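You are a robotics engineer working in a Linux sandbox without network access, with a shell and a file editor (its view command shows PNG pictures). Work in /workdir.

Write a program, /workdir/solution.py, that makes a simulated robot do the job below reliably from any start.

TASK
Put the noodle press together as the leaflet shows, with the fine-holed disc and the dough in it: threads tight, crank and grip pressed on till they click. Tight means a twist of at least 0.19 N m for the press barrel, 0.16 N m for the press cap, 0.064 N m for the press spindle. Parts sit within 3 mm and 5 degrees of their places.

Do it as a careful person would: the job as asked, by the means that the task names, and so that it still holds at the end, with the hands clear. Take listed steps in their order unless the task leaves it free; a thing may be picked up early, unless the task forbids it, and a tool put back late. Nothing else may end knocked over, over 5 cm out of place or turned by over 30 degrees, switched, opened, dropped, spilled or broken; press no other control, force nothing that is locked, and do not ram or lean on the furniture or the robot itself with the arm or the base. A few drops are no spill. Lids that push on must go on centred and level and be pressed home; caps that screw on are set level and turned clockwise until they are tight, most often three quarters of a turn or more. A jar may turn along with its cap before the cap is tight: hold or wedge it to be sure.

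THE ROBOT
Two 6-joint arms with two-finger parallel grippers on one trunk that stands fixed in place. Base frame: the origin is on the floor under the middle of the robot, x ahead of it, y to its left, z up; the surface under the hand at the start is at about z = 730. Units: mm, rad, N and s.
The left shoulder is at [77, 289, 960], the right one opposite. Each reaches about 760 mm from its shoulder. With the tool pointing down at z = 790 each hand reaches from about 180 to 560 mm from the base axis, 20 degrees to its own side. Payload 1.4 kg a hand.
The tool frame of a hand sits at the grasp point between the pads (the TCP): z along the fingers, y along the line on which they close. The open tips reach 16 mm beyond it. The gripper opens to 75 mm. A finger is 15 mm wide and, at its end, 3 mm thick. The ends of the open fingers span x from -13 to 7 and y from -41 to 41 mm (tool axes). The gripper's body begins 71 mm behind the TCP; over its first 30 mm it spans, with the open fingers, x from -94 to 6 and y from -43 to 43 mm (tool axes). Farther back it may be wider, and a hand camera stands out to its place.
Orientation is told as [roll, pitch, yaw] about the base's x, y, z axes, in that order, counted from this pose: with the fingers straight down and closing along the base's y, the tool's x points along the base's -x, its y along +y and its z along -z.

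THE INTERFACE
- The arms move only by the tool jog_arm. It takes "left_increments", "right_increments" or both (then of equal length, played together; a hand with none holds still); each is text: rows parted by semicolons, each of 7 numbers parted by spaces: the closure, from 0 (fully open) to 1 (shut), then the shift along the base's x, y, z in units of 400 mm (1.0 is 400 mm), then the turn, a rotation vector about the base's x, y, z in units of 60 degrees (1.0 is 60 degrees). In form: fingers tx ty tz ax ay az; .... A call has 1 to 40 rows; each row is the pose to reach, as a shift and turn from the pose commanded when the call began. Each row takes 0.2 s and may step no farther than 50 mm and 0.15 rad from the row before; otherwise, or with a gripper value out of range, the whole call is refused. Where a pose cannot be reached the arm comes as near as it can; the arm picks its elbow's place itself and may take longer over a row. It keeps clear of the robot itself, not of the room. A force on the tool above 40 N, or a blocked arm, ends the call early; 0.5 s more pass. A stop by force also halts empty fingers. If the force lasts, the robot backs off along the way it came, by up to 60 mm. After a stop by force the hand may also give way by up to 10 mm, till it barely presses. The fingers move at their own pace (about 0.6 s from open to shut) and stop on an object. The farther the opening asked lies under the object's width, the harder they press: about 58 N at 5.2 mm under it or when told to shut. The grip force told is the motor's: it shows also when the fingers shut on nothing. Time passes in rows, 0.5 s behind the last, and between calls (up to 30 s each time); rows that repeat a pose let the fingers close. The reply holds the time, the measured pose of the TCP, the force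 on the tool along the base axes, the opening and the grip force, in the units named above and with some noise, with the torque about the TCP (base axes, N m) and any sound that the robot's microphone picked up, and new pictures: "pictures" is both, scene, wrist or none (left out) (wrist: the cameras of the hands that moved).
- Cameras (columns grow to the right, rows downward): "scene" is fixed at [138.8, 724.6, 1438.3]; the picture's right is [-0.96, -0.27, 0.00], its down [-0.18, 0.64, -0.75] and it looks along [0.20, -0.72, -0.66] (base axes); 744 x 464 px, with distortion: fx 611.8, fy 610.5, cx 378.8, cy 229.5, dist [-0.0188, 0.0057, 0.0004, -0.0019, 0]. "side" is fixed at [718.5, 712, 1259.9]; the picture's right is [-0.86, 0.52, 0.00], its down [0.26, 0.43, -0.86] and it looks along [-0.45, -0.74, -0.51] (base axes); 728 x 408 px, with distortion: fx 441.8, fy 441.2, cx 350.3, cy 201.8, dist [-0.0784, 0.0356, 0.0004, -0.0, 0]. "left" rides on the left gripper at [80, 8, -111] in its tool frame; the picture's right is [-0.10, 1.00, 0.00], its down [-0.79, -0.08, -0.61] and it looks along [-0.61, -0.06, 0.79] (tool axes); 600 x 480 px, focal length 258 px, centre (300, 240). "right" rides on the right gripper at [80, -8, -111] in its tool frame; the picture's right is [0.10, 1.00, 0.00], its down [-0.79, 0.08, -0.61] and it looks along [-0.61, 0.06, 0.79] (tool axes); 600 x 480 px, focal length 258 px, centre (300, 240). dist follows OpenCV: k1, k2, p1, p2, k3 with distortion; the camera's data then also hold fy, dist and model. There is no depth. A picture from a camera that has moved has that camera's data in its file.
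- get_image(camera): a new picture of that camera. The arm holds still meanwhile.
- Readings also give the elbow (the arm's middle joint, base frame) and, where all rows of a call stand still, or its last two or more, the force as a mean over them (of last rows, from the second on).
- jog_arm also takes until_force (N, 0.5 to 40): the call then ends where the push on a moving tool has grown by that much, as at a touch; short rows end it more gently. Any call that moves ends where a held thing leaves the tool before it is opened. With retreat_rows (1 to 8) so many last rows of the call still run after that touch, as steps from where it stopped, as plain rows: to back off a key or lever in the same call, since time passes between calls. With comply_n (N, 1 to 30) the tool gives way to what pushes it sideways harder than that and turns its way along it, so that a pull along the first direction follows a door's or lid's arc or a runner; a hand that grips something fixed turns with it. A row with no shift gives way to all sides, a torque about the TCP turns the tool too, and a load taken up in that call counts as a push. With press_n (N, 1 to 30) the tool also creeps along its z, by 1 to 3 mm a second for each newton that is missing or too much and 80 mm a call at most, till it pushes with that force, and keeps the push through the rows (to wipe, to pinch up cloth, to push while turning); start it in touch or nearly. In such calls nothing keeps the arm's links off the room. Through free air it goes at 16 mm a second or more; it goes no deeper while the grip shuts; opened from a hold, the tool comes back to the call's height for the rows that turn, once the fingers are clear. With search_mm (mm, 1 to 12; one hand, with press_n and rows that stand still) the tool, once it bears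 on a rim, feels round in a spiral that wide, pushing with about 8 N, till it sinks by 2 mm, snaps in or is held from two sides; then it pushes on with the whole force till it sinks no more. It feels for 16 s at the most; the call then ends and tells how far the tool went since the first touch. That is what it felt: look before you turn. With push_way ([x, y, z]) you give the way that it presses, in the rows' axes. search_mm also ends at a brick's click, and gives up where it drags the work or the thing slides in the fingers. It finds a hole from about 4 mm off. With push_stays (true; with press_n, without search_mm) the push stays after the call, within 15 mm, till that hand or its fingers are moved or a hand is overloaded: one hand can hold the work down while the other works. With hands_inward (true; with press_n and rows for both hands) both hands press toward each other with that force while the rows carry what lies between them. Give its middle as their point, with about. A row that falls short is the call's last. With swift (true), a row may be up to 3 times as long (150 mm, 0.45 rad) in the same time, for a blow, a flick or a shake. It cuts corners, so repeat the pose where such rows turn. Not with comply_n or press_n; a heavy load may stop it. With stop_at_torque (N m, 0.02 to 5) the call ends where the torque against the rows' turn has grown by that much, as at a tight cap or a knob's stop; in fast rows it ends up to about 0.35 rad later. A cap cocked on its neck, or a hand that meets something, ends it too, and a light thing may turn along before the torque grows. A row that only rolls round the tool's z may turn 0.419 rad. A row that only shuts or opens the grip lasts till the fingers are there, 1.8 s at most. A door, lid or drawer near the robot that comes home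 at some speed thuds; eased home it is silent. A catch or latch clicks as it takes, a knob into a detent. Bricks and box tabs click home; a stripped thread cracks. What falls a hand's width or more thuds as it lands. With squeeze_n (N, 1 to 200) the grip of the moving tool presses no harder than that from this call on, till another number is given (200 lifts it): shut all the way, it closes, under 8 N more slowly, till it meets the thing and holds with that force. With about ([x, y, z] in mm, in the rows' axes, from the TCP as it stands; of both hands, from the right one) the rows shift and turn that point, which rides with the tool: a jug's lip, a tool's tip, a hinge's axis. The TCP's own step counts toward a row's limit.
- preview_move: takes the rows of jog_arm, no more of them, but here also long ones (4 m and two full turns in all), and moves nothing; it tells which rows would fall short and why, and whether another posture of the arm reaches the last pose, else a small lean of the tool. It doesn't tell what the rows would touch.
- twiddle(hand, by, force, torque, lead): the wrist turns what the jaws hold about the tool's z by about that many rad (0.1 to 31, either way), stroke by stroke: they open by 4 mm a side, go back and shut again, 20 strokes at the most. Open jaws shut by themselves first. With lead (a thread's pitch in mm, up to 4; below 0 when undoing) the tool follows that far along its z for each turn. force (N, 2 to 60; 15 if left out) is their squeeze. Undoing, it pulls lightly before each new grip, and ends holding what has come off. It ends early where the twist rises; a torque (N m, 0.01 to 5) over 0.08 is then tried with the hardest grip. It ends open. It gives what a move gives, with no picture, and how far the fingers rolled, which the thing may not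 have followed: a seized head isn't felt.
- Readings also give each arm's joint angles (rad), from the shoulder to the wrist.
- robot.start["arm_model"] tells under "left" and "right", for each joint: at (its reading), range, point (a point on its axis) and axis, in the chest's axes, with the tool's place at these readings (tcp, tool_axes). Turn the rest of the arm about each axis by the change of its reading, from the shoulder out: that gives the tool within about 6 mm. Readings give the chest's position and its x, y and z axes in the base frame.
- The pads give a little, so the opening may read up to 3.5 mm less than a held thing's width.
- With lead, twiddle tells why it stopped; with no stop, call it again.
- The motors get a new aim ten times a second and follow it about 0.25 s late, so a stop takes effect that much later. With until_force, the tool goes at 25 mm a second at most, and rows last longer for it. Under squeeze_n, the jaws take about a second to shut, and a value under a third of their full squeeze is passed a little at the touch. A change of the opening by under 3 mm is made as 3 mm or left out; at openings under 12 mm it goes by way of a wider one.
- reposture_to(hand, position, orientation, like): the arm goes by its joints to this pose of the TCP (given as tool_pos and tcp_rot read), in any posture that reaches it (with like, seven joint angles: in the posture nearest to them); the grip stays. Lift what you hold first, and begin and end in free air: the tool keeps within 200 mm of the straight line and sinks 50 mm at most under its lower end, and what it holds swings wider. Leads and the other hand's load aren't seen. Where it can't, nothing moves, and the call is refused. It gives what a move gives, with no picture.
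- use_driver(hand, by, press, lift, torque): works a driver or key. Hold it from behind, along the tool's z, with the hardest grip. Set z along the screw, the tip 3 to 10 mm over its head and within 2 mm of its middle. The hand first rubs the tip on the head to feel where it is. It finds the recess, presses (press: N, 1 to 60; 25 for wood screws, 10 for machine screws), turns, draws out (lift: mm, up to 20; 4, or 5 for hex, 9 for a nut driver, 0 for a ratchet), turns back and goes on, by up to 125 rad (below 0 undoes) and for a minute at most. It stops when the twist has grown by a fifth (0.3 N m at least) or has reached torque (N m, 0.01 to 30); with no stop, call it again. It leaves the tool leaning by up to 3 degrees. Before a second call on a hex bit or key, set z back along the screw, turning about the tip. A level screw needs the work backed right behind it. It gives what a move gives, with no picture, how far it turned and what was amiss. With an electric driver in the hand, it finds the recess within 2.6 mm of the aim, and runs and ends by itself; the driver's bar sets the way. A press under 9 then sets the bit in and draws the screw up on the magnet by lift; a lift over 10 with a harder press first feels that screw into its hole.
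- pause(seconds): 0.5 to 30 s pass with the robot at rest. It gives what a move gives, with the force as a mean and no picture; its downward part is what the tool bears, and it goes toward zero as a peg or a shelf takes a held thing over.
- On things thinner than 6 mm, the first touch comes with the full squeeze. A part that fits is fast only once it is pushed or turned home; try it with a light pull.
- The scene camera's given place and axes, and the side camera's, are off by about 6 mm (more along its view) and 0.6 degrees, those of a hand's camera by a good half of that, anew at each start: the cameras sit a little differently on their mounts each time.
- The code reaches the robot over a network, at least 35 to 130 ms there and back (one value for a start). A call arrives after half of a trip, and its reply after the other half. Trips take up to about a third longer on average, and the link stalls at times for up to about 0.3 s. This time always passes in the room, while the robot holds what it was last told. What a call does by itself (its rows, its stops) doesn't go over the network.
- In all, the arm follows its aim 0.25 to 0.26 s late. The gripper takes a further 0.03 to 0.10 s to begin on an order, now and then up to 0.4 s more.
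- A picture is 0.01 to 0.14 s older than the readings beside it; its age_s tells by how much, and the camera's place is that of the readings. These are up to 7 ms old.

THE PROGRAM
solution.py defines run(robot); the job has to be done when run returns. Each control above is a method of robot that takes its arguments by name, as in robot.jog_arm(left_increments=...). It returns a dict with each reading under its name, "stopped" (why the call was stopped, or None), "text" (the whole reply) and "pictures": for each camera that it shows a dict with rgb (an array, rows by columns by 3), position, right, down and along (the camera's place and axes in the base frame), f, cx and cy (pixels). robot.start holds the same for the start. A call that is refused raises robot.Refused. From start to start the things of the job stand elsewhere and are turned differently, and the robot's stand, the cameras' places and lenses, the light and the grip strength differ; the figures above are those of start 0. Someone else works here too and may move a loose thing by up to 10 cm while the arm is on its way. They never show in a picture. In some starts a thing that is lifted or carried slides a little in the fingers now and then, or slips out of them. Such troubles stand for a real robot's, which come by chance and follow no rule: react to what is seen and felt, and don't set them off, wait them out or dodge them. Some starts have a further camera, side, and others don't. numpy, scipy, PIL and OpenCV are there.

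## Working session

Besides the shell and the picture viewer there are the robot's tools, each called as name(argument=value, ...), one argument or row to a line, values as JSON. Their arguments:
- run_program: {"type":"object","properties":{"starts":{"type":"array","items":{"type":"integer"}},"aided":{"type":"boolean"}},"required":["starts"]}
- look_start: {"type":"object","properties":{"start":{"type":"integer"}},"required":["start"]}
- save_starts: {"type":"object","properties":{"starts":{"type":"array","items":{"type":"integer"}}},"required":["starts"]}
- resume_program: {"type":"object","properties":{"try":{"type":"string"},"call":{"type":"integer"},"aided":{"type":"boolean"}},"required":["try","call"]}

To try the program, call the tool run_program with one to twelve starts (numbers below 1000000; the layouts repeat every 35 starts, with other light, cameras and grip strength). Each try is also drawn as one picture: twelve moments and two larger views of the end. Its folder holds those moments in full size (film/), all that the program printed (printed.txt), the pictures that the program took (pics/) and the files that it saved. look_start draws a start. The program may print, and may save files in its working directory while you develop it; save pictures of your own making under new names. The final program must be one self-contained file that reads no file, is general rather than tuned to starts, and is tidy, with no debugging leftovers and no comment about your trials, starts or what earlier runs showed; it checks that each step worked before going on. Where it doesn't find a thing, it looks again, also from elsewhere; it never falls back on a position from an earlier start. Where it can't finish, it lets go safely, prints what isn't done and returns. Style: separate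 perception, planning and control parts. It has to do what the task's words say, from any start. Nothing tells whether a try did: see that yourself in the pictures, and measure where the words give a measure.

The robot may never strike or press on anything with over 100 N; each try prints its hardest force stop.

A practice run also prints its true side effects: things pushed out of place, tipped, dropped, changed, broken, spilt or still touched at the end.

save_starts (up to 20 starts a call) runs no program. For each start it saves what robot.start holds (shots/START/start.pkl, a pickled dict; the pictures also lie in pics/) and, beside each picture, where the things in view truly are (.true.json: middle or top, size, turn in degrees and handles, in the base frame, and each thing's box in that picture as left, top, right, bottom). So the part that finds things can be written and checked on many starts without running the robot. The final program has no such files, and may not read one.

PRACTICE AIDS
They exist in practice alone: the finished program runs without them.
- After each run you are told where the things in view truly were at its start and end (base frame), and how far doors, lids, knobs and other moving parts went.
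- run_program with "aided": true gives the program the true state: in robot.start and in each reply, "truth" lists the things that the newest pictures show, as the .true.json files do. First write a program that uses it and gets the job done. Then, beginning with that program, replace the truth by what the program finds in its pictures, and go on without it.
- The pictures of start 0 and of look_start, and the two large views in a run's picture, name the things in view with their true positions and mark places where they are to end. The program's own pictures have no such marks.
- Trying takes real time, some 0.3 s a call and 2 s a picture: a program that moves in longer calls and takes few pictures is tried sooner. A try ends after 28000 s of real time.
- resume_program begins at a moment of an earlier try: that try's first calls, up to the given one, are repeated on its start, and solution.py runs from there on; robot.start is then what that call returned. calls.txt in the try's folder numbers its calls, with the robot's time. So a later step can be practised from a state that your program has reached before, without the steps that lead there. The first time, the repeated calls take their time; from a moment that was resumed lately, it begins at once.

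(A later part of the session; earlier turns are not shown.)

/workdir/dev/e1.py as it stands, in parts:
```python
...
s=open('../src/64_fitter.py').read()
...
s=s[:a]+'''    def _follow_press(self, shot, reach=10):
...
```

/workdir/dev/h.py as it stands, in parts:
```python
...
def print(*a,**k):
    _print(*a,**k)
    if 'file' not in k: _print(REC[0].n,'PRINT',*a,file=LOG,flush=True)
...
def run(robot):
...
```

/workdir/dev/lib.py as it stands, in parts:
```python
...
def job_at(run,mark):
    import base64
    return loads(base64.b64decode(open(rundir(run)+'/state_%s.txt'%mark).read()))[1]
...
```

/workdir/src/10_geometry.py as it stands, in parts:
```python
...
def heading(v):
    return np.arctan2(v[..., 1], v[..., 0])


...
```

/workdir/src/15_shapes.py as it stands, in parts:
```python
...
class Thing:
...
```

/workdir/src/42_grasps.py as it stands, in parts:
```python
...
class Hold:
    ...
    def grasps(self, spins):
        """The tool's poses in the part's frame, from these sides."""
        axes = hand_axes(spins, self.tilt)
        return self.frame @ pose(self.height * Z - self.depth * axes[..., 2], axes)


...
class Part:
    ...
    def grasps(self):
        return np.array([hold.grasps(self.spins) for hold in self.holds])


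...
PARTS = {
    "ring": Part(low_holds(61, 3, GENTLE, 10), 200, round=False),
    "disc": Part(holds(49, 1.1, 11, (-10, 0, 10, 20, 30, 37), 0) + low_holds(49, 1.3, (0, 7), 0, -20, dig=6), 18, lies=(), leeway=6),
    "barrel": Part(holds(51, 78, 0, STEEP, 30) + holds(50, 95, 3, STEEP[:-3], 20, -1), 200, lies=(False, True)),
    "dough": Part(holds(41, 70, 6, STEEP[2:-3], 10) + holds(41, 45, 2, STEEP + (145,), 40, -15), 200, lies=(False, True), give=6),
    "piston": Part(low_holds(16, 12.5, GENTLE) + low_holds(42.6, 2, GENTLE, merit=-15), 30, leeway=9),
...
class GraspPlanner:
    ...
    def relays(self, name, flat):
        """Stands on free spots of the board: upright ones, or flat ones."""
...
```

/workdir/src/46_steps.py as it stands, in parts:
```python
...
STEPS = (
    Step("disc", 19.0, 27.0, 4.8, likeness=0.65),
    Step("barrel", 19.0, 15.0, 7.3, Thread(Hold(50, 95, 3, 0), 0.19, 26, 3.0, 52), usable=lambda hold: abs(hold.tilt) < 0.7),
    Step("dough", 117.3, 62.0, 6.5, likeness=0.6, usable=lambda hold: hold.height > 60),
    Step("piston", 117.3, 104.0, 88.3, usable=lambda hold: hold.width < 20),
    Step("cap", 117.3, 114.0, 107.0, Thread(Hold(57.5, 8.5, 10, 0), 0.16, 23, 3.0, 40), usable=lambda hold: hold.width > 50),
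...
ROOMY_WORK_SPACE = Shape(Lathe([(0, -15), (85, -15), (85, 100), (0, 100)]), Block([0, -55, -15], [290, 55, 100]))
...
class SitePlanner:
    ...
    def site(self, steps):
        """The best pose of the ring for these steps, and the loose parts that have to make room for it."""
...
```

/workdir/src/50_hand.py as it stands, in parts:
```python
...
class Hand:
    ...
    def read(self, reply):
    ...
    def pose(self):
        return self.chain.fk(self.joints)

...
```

```bash
cd /workdir; cat src/40_room.py src/60_mover.py src/70_job.py
```

```text
# =============================================================================
# Planning: room for the arms
# =============================================================================

# Spheres (x, z, radius) that fill a finger, and (x, y, z, radius) that cover the rest of the right hand.
FINGER_SPHERES = np.array([(x, z, radius) for z, radius, row in (
    (14.3, 1.7, (5, -1.5, -8)), (8, 2.8, (4, -5, -13)), (0, 3.8, (3, -7, -17)), (-10, 5, (2, -11, -25)),
    (-22, 6.5, (0, -16, -33)), (-36, 9.5, (-2, -25, -47)), (-52, 12.5, (-5, -35, -62)), (-66, 13, (-6, -45, -82)))
    for x in row], float)
BODY_SPHERES = np.array([(x, y, -92, 22) for x in (-70, -44, -14) for y in (-28, 0, 28)]
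                        + [(-44, 0, z, 37) for z in (-125, -155, -185)]
                        + [(10, -3, -116, 13), (45, -5, -120, 13), (88, -8, -124, 26)], float)
WRIST = np.array([[-44.0, 0.0, -166.0]])
PILLAR, PILLAR_RADIUS = np.array([-120.0, 0.0]), 95.0
FAR = 80.0


@dataclass
class Posture:
    """An arm's joint angles, its opening, and what it carries (with the pose in the tool's frame)."""

    q: np.ndarray
    opening: float = FULL_OPENING
    cargo: Thing = None


class Room:
    """What stands where, and how much room that leaves an arm.

    All clearances are reckoned so that TIGHT is just enough to grasp by, and WIDE enough to travel by.
    """

    TIGHT, WIDE = 5.0, 24.0
    JOINT_ROOM = 0.07

    def __init__(self, calibration):
        self.calibration, self.chains = calibration, calibration.chains
        self.things = {}
        self.postures = {}
        self.random = np.random.default_rng(0)

    def take(self, name):
        """Takes a part off the list of things, and returns it; what it lay on stays."""
        thing = self.things.pop(name)
        if thing.support:
            self.things[name + "'s support"] = thing.support
        return thing

    def put(self, name, thing):
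        """Enters a part in the list of things; what it lies on counts as a piece of it."""
        self.things[name] = thing
        if thing.support:
            self.things.pop(name + "'s support", None)

    def spheres(self, side, posture):
        """Centres (..., n, 3) and radii of spheres round the fingers, the hand, the wrist and the links."""
        x, z, radius = FINGER_SPHERES.T
        hand = np.vstack([np.c_[x, sign * (posture.opening / 2 + radius), z, radius] for sign in (1, -1)]
                         + [BODY_SPHERES * np.r_[MIRROR[side], 1]])
        points, _, tool = self.chains[side].joints(posture.q)
        wrist = place(tool, WRIST)
        shares = np.array([0.0, 0.3, 0.6, 0.85])[:, None]
        links = [wrist + 1.6 * (points[..., 4:5, :] - wrist)]
        links += [points[..., j:j + 1, :] + shares * (points[..., j - 1:j, :] - points[..., j:j + 1, :]) for j in (3, 2)]
        return np.concatenate([place(tool, hand[:, :3])] + links, -2), np.r_[hand[:, 3], 42, [50] * 8], tool

    def floor(self, points, spread=0.0):
        """The height of the board or table under points."""
        return BOARD_TOP + floor_height(place(inverse(self.calibration.board_pose), points), spread)

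    def _behind(self, points):
        """Distance from what may stand behind the board: the leaning leaflet, and pots past its end."""
        x, y, z = np.moveaxis(place(inverse(self.calibration.board_pose), points), -1, 0)
        x = x - BOARD_HALF[0] - 30
        slope = 0.58 * (z + BOARD_TOP - TABLE_TOP) - 0.81 * x
        return np.minimum(slope, np.maximum.reduce([-x, BOARD_HALF[1] - np.abs(y), z - 240]))

    @staticmethod
    def from_thing(thing, centres, radii):
        out = np.full(centres.shape[:-1], FAR)
        radii = np.broadcast_to(radii, out.shape)
        near = np.sum((centres - thing.middle) ** 2, -1) < (thing.shape.radius + radii + 40) ** 2
        out[near] = thing.shape.distance(place(inverse(thing.pose), centres[near])) - radii[near]
        return out.min(-1)

    @staticmethod
    def _between(centres, radii, other_centres, other_radii):
        squares = (np.sum(centres ** 2, -1)[..., None] + np.sum(other_centres ** 2, -1)[..., None, :]
                   - 2 * centres @ np.swapaxes(other_centres, -1, -2))
        return (np.sqrt(np.maximum(squares, 0)) - radii[:, None] - other_radii).min((-1, -2))

    def clearance(self, side, posture, close=(), skip=(), others=None):
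        """The arm's least clearance in each of the posture's joint angles (n, 6); -FAR where out of range.

        It may come very near the things named in close; others is the other arm's posture.
        """
        out = np.full(len(posture.q), -FAR)
        able = self.chains[side].room(posture.q) > self.JOINT_ROOM
        if not able.any():
            return out
        centres, radii, tool = self.spheres(side, Posture(posture.q[able], posture.opening))
        coarse = np.r_[1, 15:25, 25, 39:len(radii)]
        hand, links = coarse[:-8], coarse[-4:]
        least = np.minimum.reduce([
            (centres[..., 2] - radii - self.floor(centres, radii + 3)).min(-1) + 4,
            (self._behind(centres) - radii).min(-1),
            (PLATFORM.distance(centres[:, hand]) - radii[hand]).min(-1) - 5,
            (np.linalg.norm(centres[..., :2] - PILLAR, axis=-1) - radii).min(-1) - PILLAR_RADIUS,
            np.linalg.norm((place(tool, WRIST)[:, 0] - self.chains[side].base)[:, :2], axis=1) - 60,
            self._between(centres[:, hand], radii[hand], centres[:, links], radii[links]),
            self._between(centres[:, hand], radii[hand], self.chains[side].base + np.outer([-50, 20], Z), np.full(2, 85.0))])
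        other_centres, other_radii, _ = self.spheres(other_side(side), others or self.postures[other_side(side)])
        least = np.minimum(least, self._between(centres[:, coarse], radii[coarse], other_centres[coarse], other_radii[coarse]) - 12)
        cargo = None if posture.cargo is None else place(tool @ posture.cargo.pose, posture.cargo.shape.corners)
        if cargo is not None:
            least = np.minimum.reduce([least, (cargo[..., 2] - self.floor(cargo)).min(-1) + 8, self._behind(cargo).min(-1) + 15,
                                       PLATFORM.distance(cargo).min(-1),
                                       self._between(cargo, np.zeros(cargo.shape[1]), other_centres, other_radii)])
        for name, thing in self.things.items():
            if name not in skip:
                ease = self.TIGHT * (name in close)
                least = np.minimum(least, self.from_thing(thing, centres, radii) + ease)
                if cargo is not None and name not in close:
                    least = np.minimum(least, self.from_thing(thing, cargo, 0.0))
        out[able] = least
        return out

    def overlooks(self, side, tools, point):
        """Whether the hand's camera sees past the robot's platform to a point and its surroundings."""
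        eyes = (tools @ self.calibration.mount(side))[..., :3, 3]
        share = np.clip((eyes[..., 2] - PLATFORM.high[2]) / np.maximum(eyes[..., 2] - point[2], 1), 0, 1)
        return eyes[..., 0] + share * (point[0] - 30 - eyes[..., 0]) > PLATFORM.high[0]

    def hidden(self, eyes, points):
        """For each eye, the share of the points that lie behind some loose thing."""
        hit = np.zeros(len(eyes) * len(points), bool)
        for name, thing in self.things.items():
            if name != "ring":
                starts, ends = (place(inverse(thing.pose), a) for a in (np.repeat(eyes, len(points), 0), np.tile(points, (len(eyes), 1))))
                hit |= thing.shape.blocks(starts, unit(ends - starts), np.linalg.norm(ends - starts, axis=1))
        return hit.reshape(len(eyes), len(points)).mean(1)

    def grounded(self, thing):
        """The thing's pose, raised if it is thought to lie below the board's or the table's top."""
        points = place(thing.pose, thing.shape.corners)
        return shifted(thing.pose, max(0.0, (self.floor(points, -5.0) - points[:, 2]).max()) * Z)

    def footing(self, thing, skip=()):
        """How far a thing that is set down lies from the others and from the board's borders."""
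        points = place(thing.pose, thing.shape.corners)
        inside = BOARD_HALF - np.abs(place(inverse(self.calibration.board_pose), points)[:, :2])
        return min([inside.min() + 20] + [float(self.from_thing(other, points, 0.0))
                                          for name, other in self.things.items() if name not in skip])

    def steps(self, side, corners, stride=28.0):
        """Joint angles, a row apart, along straight pieces in joint space."""
        out = []
        for a, b in zip(corners, corners[1:]):
            tools = self.chains[side].fk(np.linspace(a, b, 5))
            length = np.linalg.norm(np.diff(tools[:, :3, 3], axis=0), axis=1).sum()
            count = int(max(length, 300 * np.abs(b - a).max(), 260 * gap(tools[0], tools[-1])[1]) / stride) + 1
            out.append(np.linspace(a, b, count + 1)[1:])
        return np.vstack(out)

    def route(self, side, goal):
        """Joint angles, a row apart, from the arm's present posture to goal; None if there is no way.

        The way keeps WIDE clear of everything, but near its ends it need only gain clearance steadily.
        """
        now, chain = self.postures[side], self.chains[side]
        ends = np.clip([now.q, goal], chain.low + self.JOINT_ROOM + 0.01, chain.high - self.JOINT_ROOM - 0.01)

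        def clearance(q):
            return self.clearance(side, Posture(q, now.opening, now.cargo))

        def spare(q):
            away = np.maximum(np.linalg.norm(chain.fk(q)[:, None, :3, 3] - tools[:, :3, 3], axis=-1), 300 * np.abs(q[:, None] - ends).max(-1))
            return clearance(q) + 1.5 - np.minimum(self.WIDE, (np.maximum(at_ends, -10) + 0.18 * away).min(1))

        if not np.abs(ends[1] - goal).max() < 0.08:
            return None
        tools, at_ends = chain.fk(ends), clearance(ends)
        if at_ends[1] < -10:
            return None
        raised = [chain.ik(shifted(tools, height * Z)) for height in (40, 90, 150)] + [chain.ik(tools @ pose([0, 0, -50]))]
        raised += [ends - lift * np.array([0, 1, back, 0, 0, 0]) for lift in (0.15, 0.3, 0.5) for back in (0, -0.8)]
        scatter = self.random.normal(0, [0.3, 0.4, 0.4, 0.5, 0.4, 0.6], (400, 6)) * self.random.uniform(0.2, 1.3, (400, 1))
        vias = np.vstack(raised + [np.linspace(*ends, 400) + scatter])
        vias = vias[chain.room(vias) > self.JOINT_ROOM]
        for slack in (0, 8):
            nodes = np.vstack([ends, vias[spare(vias) > -slack]])
            corners = shortest_way(nodes * [1.5, 1.5, 1.2, 0.6, 0.6, 0.3], lambda a, b: spare(self.steps(side, nodes[[a, b]], 14.0)).min() > -slack)
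            if corners:
                return self.steps(side, nodes[corners])
        return None


def shortest_way(nodes, passable, tries=500):
    """The nodes' numbers on the shortest way from the first node to the second, over legs that are passable; [] if none."""
    lengths = np.linalg.norm(nodes[:, None] - nodes, axis=-1) + 0.1
    passed = set()
    for _ in range(tries):
        before, way = dijkstra(lengths, indices=1, return_predecessors=True)[1], [0]
        while way[-1] > 1 or len(way) == 1:
            way.append(before[way[-1]])
        if way[-1] != 1:
            break
        for a, b in zip(way, way[1:]):
            if (a, b) not in passed and not passable(a, b):
                lengths[a, b] = lengths[b, a] = 0
                break
            passed.add((a, b))
        else:
            return way
    return []
# =============================================================================
# Control: moving through the room, taking parts up and setting them down
# =============================================================================

class Trouble(Exception):
    """Something did not go as planned."""


class Moved(Trouble):
    """A thing was found a little way off its place, so that the hand needs a new plan."""


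@dataclass
class Cargo(Thing):
    """A part in a hand (its pose is in the tool's frame), the grasp by which it was taken, and how it lay."""

    name: str
    grasp: np.ndarray
    origin: Thing


class Mover:
    """Moves the hands through the room, and parts with them."""

    def __init__(self, robot, calibration, room, planner):
        self.room, self.planner = room, planner
        self.hands = {side: Hand(robot, side, calibration) for side in SIDES}

    def check(self, hand):
        """Raises Trouble if the hand's last move did not come to its end."""
        stopped = hand.reply["stopped"] or ("out of reach" if hand.fell_short else "")
        if hand.cargo and ("left the tool" in stopped or hand.opening < hand.hold.width - PARTS[hand.cargo.name].give - 6):
            stopped = "the %s slipped out" % hand.cargo.name
            self.room.put(hand.cargo.name, hand.cargo.origin)
            hand.cargo = None
        if stopped:
            raise Trouble("the %s hand was stopped (%s)" % (hand.side, stopped))

    def move(self, hand, tool, speed, **options):
        """Takes the hand straight to a pose nearby."""
        path = hand.line(tool, speed)
        if hand.chain.room(path).min() < 0:
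            raise Trouble("the %s hand cannot go straight on" % hand.side)
        hand.follow(path, **options)
        self.check(hand)

    def way_to(self, hand, tool, opening=None):
        """Joint angles on a free way to a pose, or None; an empty hand is to take the opening meanwhile."""
        self.room.postures = {side: each.posture for side, each in self.hands.items()}
        if opening is not None:
            self.room.postures[hand.side].opening = max(opening, hand.opening)
        return self.room.route(hand.side, hand.chain.ik(tool))

    def travel(self, hand, tool, opening=None, path=None):
        """Takes the hand to a pose on a free way."""
        path = self.way_to(hand, tool, opening) if path is None else path
        if path is None:
            raise Trouble("there is no free way for the %s hand" % hand.side)
        hand.follow(path, None if opening is None else 1 - opening / FULL_OPENING)
        self.check(hand)

    def draw_off(self, hand, tool):
        """Takes the hand straight toward a pose, as far as the arm can go."""
        path = hand.line(tool, 8)
        path = path[np.cumprod(hand.chain.room(path) > 0.04) > 0]
        if len(path) and hand.follow(path)["stopped"]:
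            self.check(hand)

    def give_way(self, side):
        """Parks a hand if there is a free way, and tells whether it is parked."""
        hand = self.hands[side]
        tool = hand.chain.fk(self.planner.parked[side].q)
        if gap(hand.pose, tool)[0] < 20:
            return True
        path = self.way_to(hand, tool)
        if path is not None:
            self.travel(hand, tool, path=path)
        return path is not None

    def park(self, *sides):
        """Parks hands, in an order in which they get past each other."""
        for side in [side for side in sides if not self.give_way(side)]:
            if not self.give_way(side):
                raise Trouble("there is no free way back for the %s hand" % side)

    def approach(self, hand, name, part, hold, grasp):
        """Brings the open hand round a part, after a last look at it."""
        thing = self.room.things[name]
        expected, middle = thing.pose, thing.middle
        self.travel(hand, withdrawn(expected @ grasp, self.planner.STAND_OFF), hold.jaws)
        belief = refit(thing, [hand.shot()])
        if belief.match < 0.5:
            raise Trouble("the %s is not where it was" % name)
        thing.pose = belief.pose
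        if np.linalg.norm(thing.middle - middle) > 16:
            raise Moved("the %s has moved" % name)
        tool = (unspun(thing.pose, expected) if part.round else thing.pose) @ grasp
        if np.linalg.norm(thing.middle - middle) > 5:
            self.move(hand, withdrawn(tool, self.planner.STAND_OFF), 8)
        self.move(hand, withdrawn(tool, 22), 15)
        hand.hold = hold
        self.move(hand, shifted(tool, -hold.dig * Z), 6, touch=hold.dig > 0)

    def grip(self, hand, name, part, hold, grasp):
        self.approach(hand, name, part, hold, grasp)
        hand.set_jaws(hold.width - part.give if part.give else 0, part.squeeze, 6)
        if not -4.4 - part.give < hand.opening - hold.width < 2 or hand.pinch < 1.2:
            raise Trouble("the jaws closed to %.0f mm on the %s" % (hand.opening, name))

    def pick(self, name, transfer):
        hand, part = self.hands[transfer.side], PARTS[name]
        self.grip(hand, name, part, transfer.hold, transfer.grasp)
        held, shape = inverse(hand.pose) @ self.room.things[name].pose, SHAPES[name]
        held[1, 3] -= (held @ transfer.grasp)[1, 3]
        if part.give:
            shape = shape.squashed(held[1, :3], (hand.opening + 0.5) / transfer.hold.width)
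        hand.cargo = Cargo(shape, held, name, transfer.grasp, self.room.take(name))
        self.move(hand, shifted(hand.pose, part.rise * Z), 8)
        self.look_in_hand(hand)
        return hand

    @staticmethod
    def look_in_hand(hand):
        """Finds how the cargo sits in the fingers."""
        belief, shots = held_belief(hand.pose, hand.cargo, 3.0), [hand.shot()]
        scan_shape(belief, shots, slide_steps(7.5))
        fit_shapes([belief], shots, (5, 3, 2))
        hand.cargo.pose = inverse(hand.pose) @ belief.pose

    def let_go(self, hand, opening=None):
        """Opens the hand and draws it away."""
        hand.set_jaws(opening or hand.hold.jaws)
        hand.hold = hand.cargo = None
        self.draw_off(hand, withdrawn(hand.pose, self.planner.STAND_OFF))

    def set_down(self, hand, thing, release):
        """Sets the hand's cargo down to lie as thing; release is the tool's pose there if nothing has slid."""
        cargo = hand.cargo
        self.travel(hand, shifted(release @ inverse(cargo.pose @ cargo.grasp), PARTS[cargo.name].rise * Z))
        self.look_in_hand(hand)
        self.move(hand, shifted(release @ inverse(cargo.pose @ cargo.grasp), -3 * Z), 5, touch=True)
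        self.room.put(cargo.name, thing)
        self.let_go(hand)

    def fetch(self, name, ends):
        """Takes a part up so that it can go to one of the end stands, if need be after setting it down anew."""
        for _ in range(6):
            transfers = self.planner.transfers(name, ends) or self.planner.transfers(name, ends, tuple(self.room.things))
            if not transfers:
                raise Trouble("no hand can bring the %s to its place" % name)
            self.park(other_side(transfers[0].side))
            try:
                hand = self.pick(name, transfers[0])
            except Moved:
                continue
            if len(transfers) == 1:
                return hand, transfers[0]
            self.set_down(hand, Thing(SHAPES[name], transfers[0].goal), transfers[0].release)
        raise Trouble("the %s does not come to lie well" % name)

    def shift(self, name, ends):
        """Moves a part to one of the end stands."""
        hand, transfer = self.fetch(name, ends)
        self.set_down(hand, Thing(hand.cargo.origin.shape, transfer.goal), transfer.release)

    def put_back(self, hand):
        """Lifts the cargo clear of everything and lays it where it was taken from."""
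        cargo, things = hand.cargo, self.room.things
        points = place(hand.pose @ cargo.pose, cargo.shape.corners)
        lifts = [lift for lift in (15, 40, 65) if all(self.room.from_thing(thing, points + lift * Z, 0.0) > 8 for thing in things.values())]
        self.draw_off(hand, shifted(hand.pose, min(lifts, default=65) * Z))
        self.set_down(hand, cargo.origin, cargo.origin.pose @ cargo.grasp)

    def free_hands(self):
        """Lets go of what the hands grip, puts back what they carry, and parks them."""
        for hand in sorted(self.hands.values(), key=lambda hand: hand.cargo is not None):
            hand.relax()
            try:
                if hand.cargo:
                    self.put_back(hand)
                else:
                    if hand.hold:
                        self.let_go(hand)
                    self.give_way(hand.side)
            except Trouble as trouble:
                print("While freeing the hands: %s." % trouble)
            if hand.hold:
                self.let_go(hand)
        self.park(*SIDES)
# =============================================================================
# The job
# =============================================================================

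class Job:
    """Goes through the leaflet's steps, and looks round anew whenever one of them goes wrong."""

    ATTEMPTS = 6

    def __init__(self, robot):
        self.refusal = robot.Refused
        calibration = Calibration(robot.start)
        self.room = Room(calibration)
        self.grasps = GraspPlanner(self.room)
        self.sites = SitePlanner(self.room, self.grasps)
        self.mover = Mover(robot, calibration, self.room, self.grasps)
        self.scout = Scout(self.mover, calibration)
        self.fitter = Fitter(self.mover, self.scout, self.sites)
        self.steps, self.site = list(STEPS), None

    def run(self):
        try:
            self.find_things(self.steps, shots=self.scout.first_survey())
            self.carry_on()
            print("The noodle press is put together.")
        except (Trouble, self.refusal) as trouble:
            print("Giving up: %s. Not done: %s." % (trouble, ", ".join(step.name for step in self.steps) or "nothing"))
            self.tidy_up()

    def carry_on(self):
        while self.steps:
            self.insist(self.steps[0])
            self.steps.pop(0)
        self.mover.park(*SIDES)

    def tidy_up(self):
        try:
            self.mover.free_hands()
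        except (Trouble, self.refusal) as trouble:
            print("While letting go:", trouble)

    def find_things(self, steps, maybe=None, shots=None):
        """Finds the press and the parts for these steps; the one named maybe need not be found."""
        names = ["ring"] + [step.name for step in steps]
        for _ in range(3):
            missing = [name for name in self.scout.take_stock(shots or self.scout.survey(), names) if name != maybe]
            if not missing:
                return
            shots = None
        raise Trouble("the %s is nowhere to be seen" % " and the ".join(missing))

    def insist(self, step):
        for attempt in range(self.ATTEMPTS):
            try:
                if attempt:
                    self.recover(step)
                return self.do(step)
            except (Trouble, self.refusal) as trouble:
                print("Trouble with the %s: %s." % (step.name, trouble))
        raise Trouble("the %s could not be put on" % step.name)

    def recover(self, step):
        """Frees the hands and looks round. If the step's part lies nowhere else, it is taken to be on the press."""
        fitter, things, name = self.fitter, self.room.things, step.name
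        self.mover.free_hands()
        self.site = None
        if name in fitter.places and fitter.bears(step):
            return self.find_things(self.steps[1:])
        self.find_things(self.steps, name)
        if name in things and np.linalg.norm((things[name].middle - fitter.ring.pose[:3, 3])[:2]) > 20:
            fitter.note(name, None)
        else:
            things.pop(name, None)
            guess = at_height(places_for(step, fitter.places)[0], step.entry if step.thread else step.seat)
            fitter.note(name, fitter.places.get(name, guess))

    def do(self, step):
        if step.name not in self.fitter.places:
            self.prepare(step)
            self.fitter.set_on(step)
        elif step.thread or step.clicks:
            self.clear(self.fitter.ring.pose)
        self.fitter.secure(step)

    def prepare(self, step):
        """Makes room for the work and, as long as it is bare, brings the ring to where the step can be done."""
        ring = self.fitter.ring
        if "barrel" in self.fitter.places:
            return self.clear(ring.pose)
        if self.site is None:
            self.site, in_the_way = self.sites.site(STEPS[1:])
            self.clear(self.site, in_the_way)
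        where = self.sites.spot_for_disc(self.site) if step.name == "disc" else self.site
        distance, angle = gap(where, ring.pose)
        if distance > 14 or angle > 0.14:
            self.mover.shift("ring", [self.grasps.stand("ring", where)])

    def clear(self, site, names=None):
        """Moves the named parts, or else the loose ones in its work space, away from a site."""
        things = self.room.things
        for name in [name for name in self.sites.intruders(site) if name in LOOSE] if names is None else names:
            things["work space"] = Thing(ROOMY_WORK_SPACE, site)
            ends = [stand for flat in PARTS[name].lies for stand in self.grasps.relays(name, flat)]
            del things["work space"]
            self.mover.shift(name, ends)


def run(robot):
    Job(robot).run()
```

```bash
cd /workdir; cat src/62_scout.py src/64_fitter.py
```

```text
# =============================================================================
# Control: looking round
# =============================================================================

class Scout:
    """Takes the hand cameras to where they show things, and keeps the room's list of things true."""

    def __init__(self, mover, calibration):
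        self.mover, self.calibration, self.room = mover, calibration, mover.room

    def first_survey(self):
        """Takes pictures all over the workplace and calibrates the arms by them."""
        def glide(hand, q):
            hand.follow(self.room.steps(hand.side, [hand.joints, q], 36))
            self.mover.check(hand)

        calibration, hands, parked = self.calibration, self.mover.hands, self.mover.planner.parked
        glide(hands["left"], parked["left"].q)
        for side in SIDES[::-1]:
            for tool in survey_poses(hands[side].chain, side):
                glide(hands[side], hands[side].chain.ik(tool))
                calibration.add(hands[side].shot())
            glide(hands[side], parked[side].q)
            calibration.measure_fingers(side)
        calibration.guess_board()
        agreeing = calibration.solve((60, 40, 25, 15, 8, 5, 3, 2, 2))
        if min(agreeing.values()) < 100:
            raise Trouble("the board is not to be seen")
        calibration.shift_ranges()
        shots, calibration.shots = calibration.shots, []
        return shots

    def survey(self):
        """Takes pictures all over the workplace, each time from somewhat other places."""
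        shots, room = [], self.room
        for side in SIDES:
            hand = self.mover.hands[side]
            for tool in survey_poses(hand.chain, side):
                tools = nudged(tool, room.random.normal(0, [20, 20, 15, 0.06, 0.06, 0.12], (20, 6)))
                q = hand.chain.ik(tools)
                good = (room.clearance(side, Posture(q), others=self.mover.hands[other_side(side)].posture) > 2 * room.WIDE) & (strain(q) < 9)
                if good.any():
                    self.mover.travel(hand, tools[good.argmax()], FULL_OPENING)
                    shots.append(hand.shot())
            self.mover.park(side)
        return shots

    def take_stock(self, shots, names):
        """Finds the named parts in shots and enters them in the room. Returns the names not found."""
        things = self.room.things
        bare = "barrel" in names
        names = [name for name in names if name not in things or not still_there(things[name], shots)]
        if not names:
            return []
        spares = ["spare disc %d" % k for k in range(3) if "disc" in names]
        wanted = ["press" if name == "ring" and not bare else name for name in names] + ["disc"] * len(spares[1:])
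        known = [things[name] for name in things if name.removesuffix("'s support") not in names + spares]
        sightings = find_parts(self.calibration.board_pose, shots, wanted, known)
        discs = [sighting for sighting in sightings if sighting.name == "disc"]
        holes = [max(hole_count(disc.pose, shot) for shot in nearest_shots(disc, shots, 2)) for disc in discs]
        found = dict(zip(spares, discs))
        if max(holes, default=0) >= 18:
            found["disc"] = found.pop(spares[np.argmax(holes)])
        for name in things.keys() & set(spares + names) - {"ring"}:
            self.room.take(name) if name in names else things.pop(name)
        for sighting in sightings:
            if sighting.name == "barrel" and knurl_lead(sighting.pose, nearest_shots(sighting, shots, 4)) < 0:
                sighting.pose = end_for_end(sighting)
            if sighting.name == "dough" and sighting.pose[2, 2] < -0.1:
                sighting.pose = end_for_end(sighting)
            if sighting.name in ("ring", "press"):
                found["ring"] = Thing(things.get("ring", sighting).shape, sighting.pose)
            elif sighting.name != "disc":
                found[sighting.name] = sighting
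        for name, thing in found.items():
            self.room.put(name, thing)
        return [name for name in names if name not in found]

    def look_at(self, point, size, sides, dip, across=None):
        """A near picture of what lies within size of a point, by one of these hands; the other one stays where it is."""
        hands = self.mover.hands
        for _, side, tool in viewpoints(self.room, point, size, {side: hands[other_side(side)].posture for side in sides}, dip, across):
            path = self.mover.way_to(hands[side], tool, FULL_OPENING)
            if path is not None:
                self.mover.travel(hands[side], tool, FULL_OPENING, path)
                return hands[side].shot()
        raise Trouble("no hand can look at %s" % np.rint(point))
# =============================================================================
# Control: fitting parts to the press
# =============================================================================

class Fitter:
    """Sets parts on the press, screws or presses them home, and checks them."""

    HOVER = 3.0

    def __init__(self, mover, scout, sites):
        self.mover, self.scout, self.sites = mover, scout, sites
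        self.room, self.hands = mover.room, mover.hands
        self.places, self.clicked = {}, set()

    @property
    def ring(self):
        return self.room.things["ring"]

    def note(self, name, where):
        """Records where a part is on the press (in the ring's frame), or with None that it is not on it."""
        self.places = {other: at for other, at in {**self.places, name: where}.items() if at is not None}
        self.ring.shape = press_shape(self.places)

    def without(self, name):
        """The press without one of its parts."""
        return Thing(press_shape({other: where for other, where in self.places.items() if other != name}), self.ring.pose)

    # ---- setting on

    def set_on(self, step):
        """Brings the step's part into the press's mouth, as the other hand's camera looks on from the side."""
        self.ring.pose = at_height(self.ring.pose, BOARD_TOP)
        ends = self.sites.end_stands(step, self.ring.pose, self.places)
        hand, transfer = self.mover.fetch(step.name, ends)
        plan = self.sites.hovering(step, transfer, ends, hand.opening, hand.cargo)
        if plan is None:
            raise Trouble("the %s sits so askew in the fingers that its place is out of reach" % step.name)
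        home, side = inverse(self.ring.pose) @ plan[0], other_side(hand.side)
        self.mover.travel(hand, plan[1])
        self.scout.look_at(*step.scene(plan[0]), [side], WATCH_DIP, swing_way(hand.pose))
        watch = Watch(hand.cargo, self.ring, step.mouth)
        for twist in (0, 0, -0.07, 0.07):
            self._align(step, hand, watch, home @ pose(rotation=turn(twist * Z)))
            if self._enter(step, hand, watch, home):
                break
            self.mover.draw_off(hand, shifted(hand.pose, (step.mouth + 20 - self._height(hand)) * Z))
        else:
            raise Trouble("the %s does not go in" % step.name)
        self.mover.give_way(side)
        self._leave(step, hand, home)
        self.mover.park(hand.side, side)

    def _height(self, hand):
        """How high the cargo's underside is over the ring's."""
        return (inverse(self.ring.pose) @ hand.pose @ hand.cargo.pose)[2, 3]

    def _tool_for(self, hand, home, height):
        """The tool's pose that has the cargo at a height over its home."""
        where = self.ring.pose @ at_height(home, height)
        if PARTS[hand.cargo.name].round:
            where = unspun(where, hand.pose @ hand.cargo.pose)
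        return where @ inverse(hand.cargo.pose)

    def _offset(self, step, hand, watch, home, anew=False):
        """The cargo's pose from the press's mouth, as both hands' cameras show it."""
        for wide in (True,) if anew else (False, True):
            if watch.update(hand.shot(), self.hands[other_side(hand.side)].shot(), wide):
                return inverse(self.ring.pose @ at_height(home, step.mouth)) @ hand.pose @ hand.cargo.pose
        raise Trouble("the %s or the press is not to be seen" % step.name)

    def _align(self, step, hand, watch, home):
        """Brings the cargo, and the fingertips if they are lower, to hover just over the mouth."""
        for attempt in range(8):
            off = self._offset(step, hand, watch, home, attempt == 0)
            tips = place(inverse(hand.cargo.pose), np.vstack(finger_pieces(hand.opening)[:2]))
            hover, aside = self.HOVER - min(tips[:, 2].min(), 0), np.hypot(*off[:2, 3])
            if aside < 0.7 + 0.12 * attempt and abs(off[2, 3] - hover - 0.5) < 2.5:
                return
            hand.settle(self._tool_for(hand, home, step.mouth + hover + 2.5 * (attempt == 0)), hand.cargo.pose[:3, 3])
            self.mover.check(hand)
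        if aside > 2.5:
            raise Trouble("the %s cannot be brought over its place" % step.name)

    def _enter(self, step, hand, watch, home):
        """Lets the cargo down a little way, and tells whether it is in the mouth."""
        depth = min(step.mouth - step.entry, 6)
        if depth <= 0:
            return True
        self.mover.move(hand, shifted(hand.pose, (step.mouth - depth - 4 - self._height(hand)) * Z), 3.5, touch=True, rest=2)
        off = self._offset(step, hand, watch, home)
        return off[2, 3] < -0.45 * depth and np.hypot(*off[:2, 3]) < 3

    def _leave(self, step, hand, home):
        """Does what the hand can do for a part in the mouth, and lets it go."""
        if step.entry < step.mouth - 8 and not step.clicks:
            self.mover.move(hand, self._tool_for(hand, home, step.entry), 5, touch=True)
        self.note(step.name, at_height(home, step.entry if step.thread else step.seat))
        hand.cargo = None
        if step.clicks:
            self._press_home(step, hand)
        self.mover.let_go(hand, hand.hold.width + PARTS[step.name].leeway)

    def _press_home(self, step, hand):
        """Pushes the gripped part down, harder and harder, till it clicks; off the axis, the handle is held."""
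        foot = place(inverse(hand.pose), self._foot(step)[None])
        holder = self._grip_press(HOLDER, HANDLE) if step.name == "grip" else None
        anchor, start = hand.q, place(hand.pose, foot)[0]
        for force in np.arange(6, 31, 3):
            now = place(hand.pose, foot)[0]
            anchor = anchor + 0.6 * (hand.chain.ik(shifted(hand.pose, (start - now) * [1, 1, 0])) - hand.joints)
            sunk = hand.chain.ik(shifted(hand.pose, (start - now)[2] * Z)) - hand.joints
            done = hand.push(anchor - sunk, -force * Z, now)["stopped"] or step.name in self.clicked
            if hand.heard_click:
                self.clicked.add(step.name)
            if done:
                break
        hand.relax()
        if holder:
            self.mover.let_go(holder)

    # ---- making fast

    def secure(self, step):
        """Makes the step's part fast, and checks that it sits in its place."""
        if step.thread:
            self.screw(step)
        if step.clicks and step.name not in self.clicked:
            self.press_again(step)
        if step.name == "grip":
            self.tighten_up()
        if self.seated(step):
            return
        if step.name == "disc":
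            self.sweep_in()
        if not self.seated(step):
            raise Trouble("the %s does not sit in its place" % step.name)

    def press_again(self, step):
        """Takes a new hold of a part that is on the press but has not clicked, and presses it home."""
        self.mover.park(HOLDER)
        hand = self._grip_press(TURNER, PARTS[step.name], self.places[step.name])
        self._press_home(step, hand)
        self.mover.let_go(hand)
        if step.name not in self.clicked:
            raise Trouble("the %s does not click" % step.name)

    def sweep_in(self):
        """Closes the fingertips just over the ring's rim, from several sides, to sweep in a disc that lies on it."""
        self.ring.pose = at_height(self.ring.pose, BOARD_TOP)
        for side, hold, grasp in self.sites.rim_holds():
            hand = self.hands[side]
            self.mover.park(other_side(side))
            self.mover.approach(hand, "ring", RIM, hold, grasp)
            start = hand.pose
            for rise in np.arange(1.5, 12, 1.5):
                hand.set_jaws(50.5, RIM.squeeze)
                if hand.opening < 57:
                    break
                hand.set_jaws(70)
                self.mover.move(hand, shifted(start, rise * Z), 1.0)
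            self.mover.let_go(hand)

    def _grip_press(self, side, part, frame=np.eye(4)):
        """Grips the press where it stands, by one of a part's holds, whose frame is given in the ring's."""
        hand, before = self.hands[side], self.ring.pose
        for _ in range(3):
            self.ring.pose = at_height(self.ring.pose, BOARD_TOP)
            score, hold, grasp = self.sites.press_hold(side, part, frame, self.hands[other_side(side)].posture)
            if np.isfinite(score):
                with suppress(Moved):
                    self.mover.grip(hand, "ring", part, hold, grasp)
                    self.ring.pose = self.ring.pose if side == TURNER else before
                    return hand
        raise Trouble("the %s hand cannot take hold of the press" % side)

    def tighten_up(self):
        """Twists the crank's hub, and with it all threads, for pressing on the crank may have eased the spindle."""
        self.mover.park(TURNER)
        holder = self._grip_press(HOLDER, HANDLE)
        hand = self._grip_press(TURNER, PARTS["crank"], self.places["crank"])
        start = hand.pose
        tight = self._wring(hand, max(step.thread.proof for step in STEPS if step.thread), 1.6)
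        moved = turn((heading(hand.pose[:3, 1]) - heading(start[:3, 1]) + 0.02) * Z)
        for name in ("spindle", "crank", "grip"):
            self.note(name, pose(rotation=moved) @ self.places[name])
        self.mover.let_go(hand)
        self.mover.let_go(holder)
        if not tight:
            raise Trouble("the spindle does not become tight again")

    def screw(self, step):
        """Turns the step's part, stroke by stroke, till it is tight; the other hand holds the handle."""
        thread, hand = step.thread, self.hands[TURNER]
        self.mover.park(TURNER)
        holder = self._grip_press(HOLDER, HANDLE)
        first, last = self.sites.stroke(thread.hold, self._foot(step), holder.posture)

        def tool(yaw):
            return pose(self._foot(step)) @ thread.hold.grasps(np.array([yaw]))[0]

        def yaw_now():
            return (first + last) / 2 + wrap(heading(-hand.pose[:3, 0]) - (first + last) / 2)

        self.mover.travel(hand, withdrawn(tool(first), thread.clear), FULL_OPENING)
        self._follow_press(hand.shot(), 24)
        self.mover.move(hand, withdrawn(tool(first), thread.clear), 8)
        hand.hold, left = thread.hold, 2 * np.pi * (2 + 1.5 * (step.entry - step.seat) / thread.pitch)
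        while left > 0:
            self._follow_press(hand.shot())
            self.mover.move(hand, tool(first), 10)
            if hand.hindered and first - last > 1:
                first -= 0.25
                continue
            hand.set_jaws(0, thread.squeeze, 1)
            if abs(hand.opening + 1 - thread.hold.width) > 3:
                raise Trouble("the jaws closed to %.0f mm on the %s" % (hand.opening, step.name))
            sink = min(thread.pitch * (first - last) / (2 * np.pi), self.places[step.name][2, 3] - step.seat)
            reply = hand.swing(self._foot(step), last - yaw_now(), sink, touch=True, rest=1, stop_at_torque=1.15 * thread.twist)
            left -= first - yaw_now()
            if hand.hindered:
                last = min(last + 0.25, first - 0.8)
            stopped = reply["stopped"] or ""
            if "torque" in stopped:
                if self._wring(hand, thread.proof, min(yaw_now() - last, 0.4)):
                    break
            elif stopped and "left the tool" not in stopped:
                self.mover.check(hand)
            hand.set_jaws(FULL_OPENING if "left the tool" in stopped else thread.hold.jaws)
            self.note(step.name, shifted(self.places[step.name], -sink * (first - yaw_now()) / (first - last) * Z))
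            hand.follow(hand.chain.ik(np.array([tool(yaw) for yaw in np.linspace(yaw_now(), first, 16)])), swift=True)
            if hand.reply["stopped"]:
                self.mover.check(hand)
            first = min(first, yaw_now() - 0.2) if hand.hindered else first
        else:
            raise Trouble("the %s does not become tight" % step.name)
        self.note(step.name, at_height(self.places[step.name], step.seat))
        if step.name == "spindle":
            hand.set_jaws(thread.hold.jaws + 16)
            self._read_square(step, hand, [tool(yaw) for yaw in np.linspace(first, last, 5)[1:-1]])
        self.mover.let_go(hand)
        self.mover.let_go(holder)

    def _foot(self, step):
        """The middle of the underside of the step's part, which is on the press."""
        return (self.ring.pose @ self.places[step.name])[:3, 3]

    def _follow_press(self, shot, reach=10):
        """Finds anew where the press stands, from above."""
        top = self.ring.shape.corners[:, 2].max()
        belief = find_press(Thing(self.ring.shape, at_height(self.ring.pose, BOARD_TOP)), shot, top, reach=reach)
        if belief.match < 0.5:
            raise Trouble("the press is not to be seen")
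        self.ring.pose = levelled(belief.pose, top)

    def _read_square(self, step, hand, tools):
        """Notes how the square on the spindle's head stands, as it looks from these poses of the open hand."""
        turns = []
        for tool in tools:
            hand.follow(self.room.steps(hand.side, [hand.joints, hand.chain.ik(tool)]))
            self.mover.check(hand)
            shot = hand.shot()
            self._follow_press(shot)
            turns.append(np.exp(4j * square_heading(pose(self._foot(step)), shot)[0]))
        turns = np.array(turns)
        agreeing = turns[np.abs(np.angle(turns / turns.sum())) <= max(0.3, np.median(np.abs(np.angle(turns / turns.sum()))))]
        self.note(step.name, upright(step.seat * Z, np.angle(agreeing.sum()) / 4 - heading(self.ring.pose[:3, 0])))

    def _wring(self, hand, proof, angle):
        """Grips hard and turns in short steps, by an angle at most. Tells whether the twist grew to proof."""
        hand.set_jaws(0)
        for _ in range(int(angle / 0.055)):
            hand.swing(self.ring.pose[:3, 3], -0.055, touch=True, rest=2)
            self.mover.check(hand)
            if hand.torque[2] > proof:
                return True
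        return False

    # ---- checking

    def seated(self, step):
        """Whether the step's part is seen in its place; for the dough, which is lost in the dark barrel, whether it is gone in."""
        if step.name == "dough":
            return self.inspect(step, step.entry, 15) is None
        off = self.inspect(step, self.places[step.name][2, 3], 10)
        return off is not None and np.abs(off[:3, 3]).max() < 3.5 and angle_between(off[:3, 2], Z) < np.radians(5)

    def bears(self, step):
        """Whether the step's part is plainly seen on the press, at whatever height."""
        with suppress(Trouble):
            return step.name != "dough" and self.inspect(step, (step.entry + step.seat) / 2, 15) is not None
        return False

    def inspect(self, step, height, reach):
        """Looks from two sides for the step's part within reach of a height. Returns its pose from its home, or None."""
        home, below = at_height(self.places[step.name], step.seat), self.without(step.name)
        top = step.seat + SHAPES[step.name].corners[:, 2].max()
        inside = step.name in ("disc", "dough", "piston")
        size = 0 if inside else min(top / 2, 60)
        point = (self.ring.pose @ at_height(home, top - size))[:3, 3]
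        self.mover.park(HOLDER)
        shots = [self.scout.look_at(point, size + 25, [TURNER], 1.25 if inside else 0.8)]
        self.mover.park(TURNER)
        shots.append(self.scout.look_at(point, size + 25, SIDES, 1.0 if inside else 0.45, point - shots[0].camera[:3, 3]))
        whole = find_press(self.ring, shots[0], top)
        register(shots[1], Thing(whole.shape, whole.pose), 24)
        press = press_belief(Thing(below.shape, whole.pose), top, 2)
        part = Belief(SHAPES[step.name], whole.pose @ at_height(home, height), [1.2, 1.2, 4, 0.04, 0.04, 0.2 if step.name == "crank" else 0.01])
        scan_shape(part, shots, np.outer(np.arange(-reach, reach + 0.1), [0, 0, 1, 0, 0, 0]), [(press.shape, press.pose)])
        fit_shapes([part, press], shots, (5, 3, 2), shakes=[0, 1.5])
        if press.match < 0.5:
            raise Trouble("the press is not where it was")
        self.ring.pose = levelled(press.pose, top)
        if part.match < step.likeness:
            return None
        found = inverse(press.pose) @ part.pose
        self.note(step.name, upright(at_height(home, found[2, 3])[:3, 3], heading(found[:3, 0])))
        return inverse(home) @ found
```

```bash
cd /workdir; cat > dev/t1.py <<'E'
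import sys; sys.path.insert(0,'/workdir/dev')
from lib import *
exec(open('/workdir/dev/h.py').read().split('def run(')[0]) if 0 else None
job=job_at('035_start10','disc')
room=job.room
for n,t in room.things.items(): print(n, t.middle, t.pose[:3,2])
print(room.calibration.board)
t=time.time(); site,names=job.sites.site(STEPS[1:]); print(time.time()-t, site[:3,3], heading(site[:3,0]), names)
room.things['work space']=Thing(ROOMY_WORK_SPACE,site)
for name in names:
    for flat in PARTS[name].lies:
        r=job.grasps.relays(name,flat); print(name,flat,len(r),sum(np.isfinite(s.best) for s in r))
E
OMP_NUM_THREADS=1 python3 dev/t1.py; ls runs/035_start10 | head -30
```

```text
spare disc 0 [422.72  66.89 747.92] [0. 0. 1.]
spare disc 1 [414.1  237.78 746.11] [0. 0. 1.]
disc [419.45 152.34 747.65] [0. 0. 1.]
cap [ 472.18 -205.96  757.16] [-0.  0.  1.]
dough [537.52  56.43 780.29] [-0. -0.  1.]
grip [ 361.32 -319.81  753.29] [0.28 0.96 0.  ]
piston [384.3  -15.57 753.68] [-0.  0.  1.]
spindle [ 627.36 -384.97  800.2 ] [-0.  0.  1.]
barrel [ 353.75 -173.53  766.06] [ 1.   -0.07 -0.  ]
ring [559.91 -67.85 751.85] [0. 0. 1.]
crank [ 516.94 -393.88  759.66] [0. 0. 1.]
[ 521.37 -100.28    0.05]
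12.503113985061646 [ 386.02 -243.86  742.  ] 1.2915436464745205 ['barrel']
barrel False 0 0
barrel True 0 0
calls.txt
film
film.png
fits.pkls
log.pkl
log.txt
pics
printed.txt
solution.py
state_disc.txt
texts.txt
```

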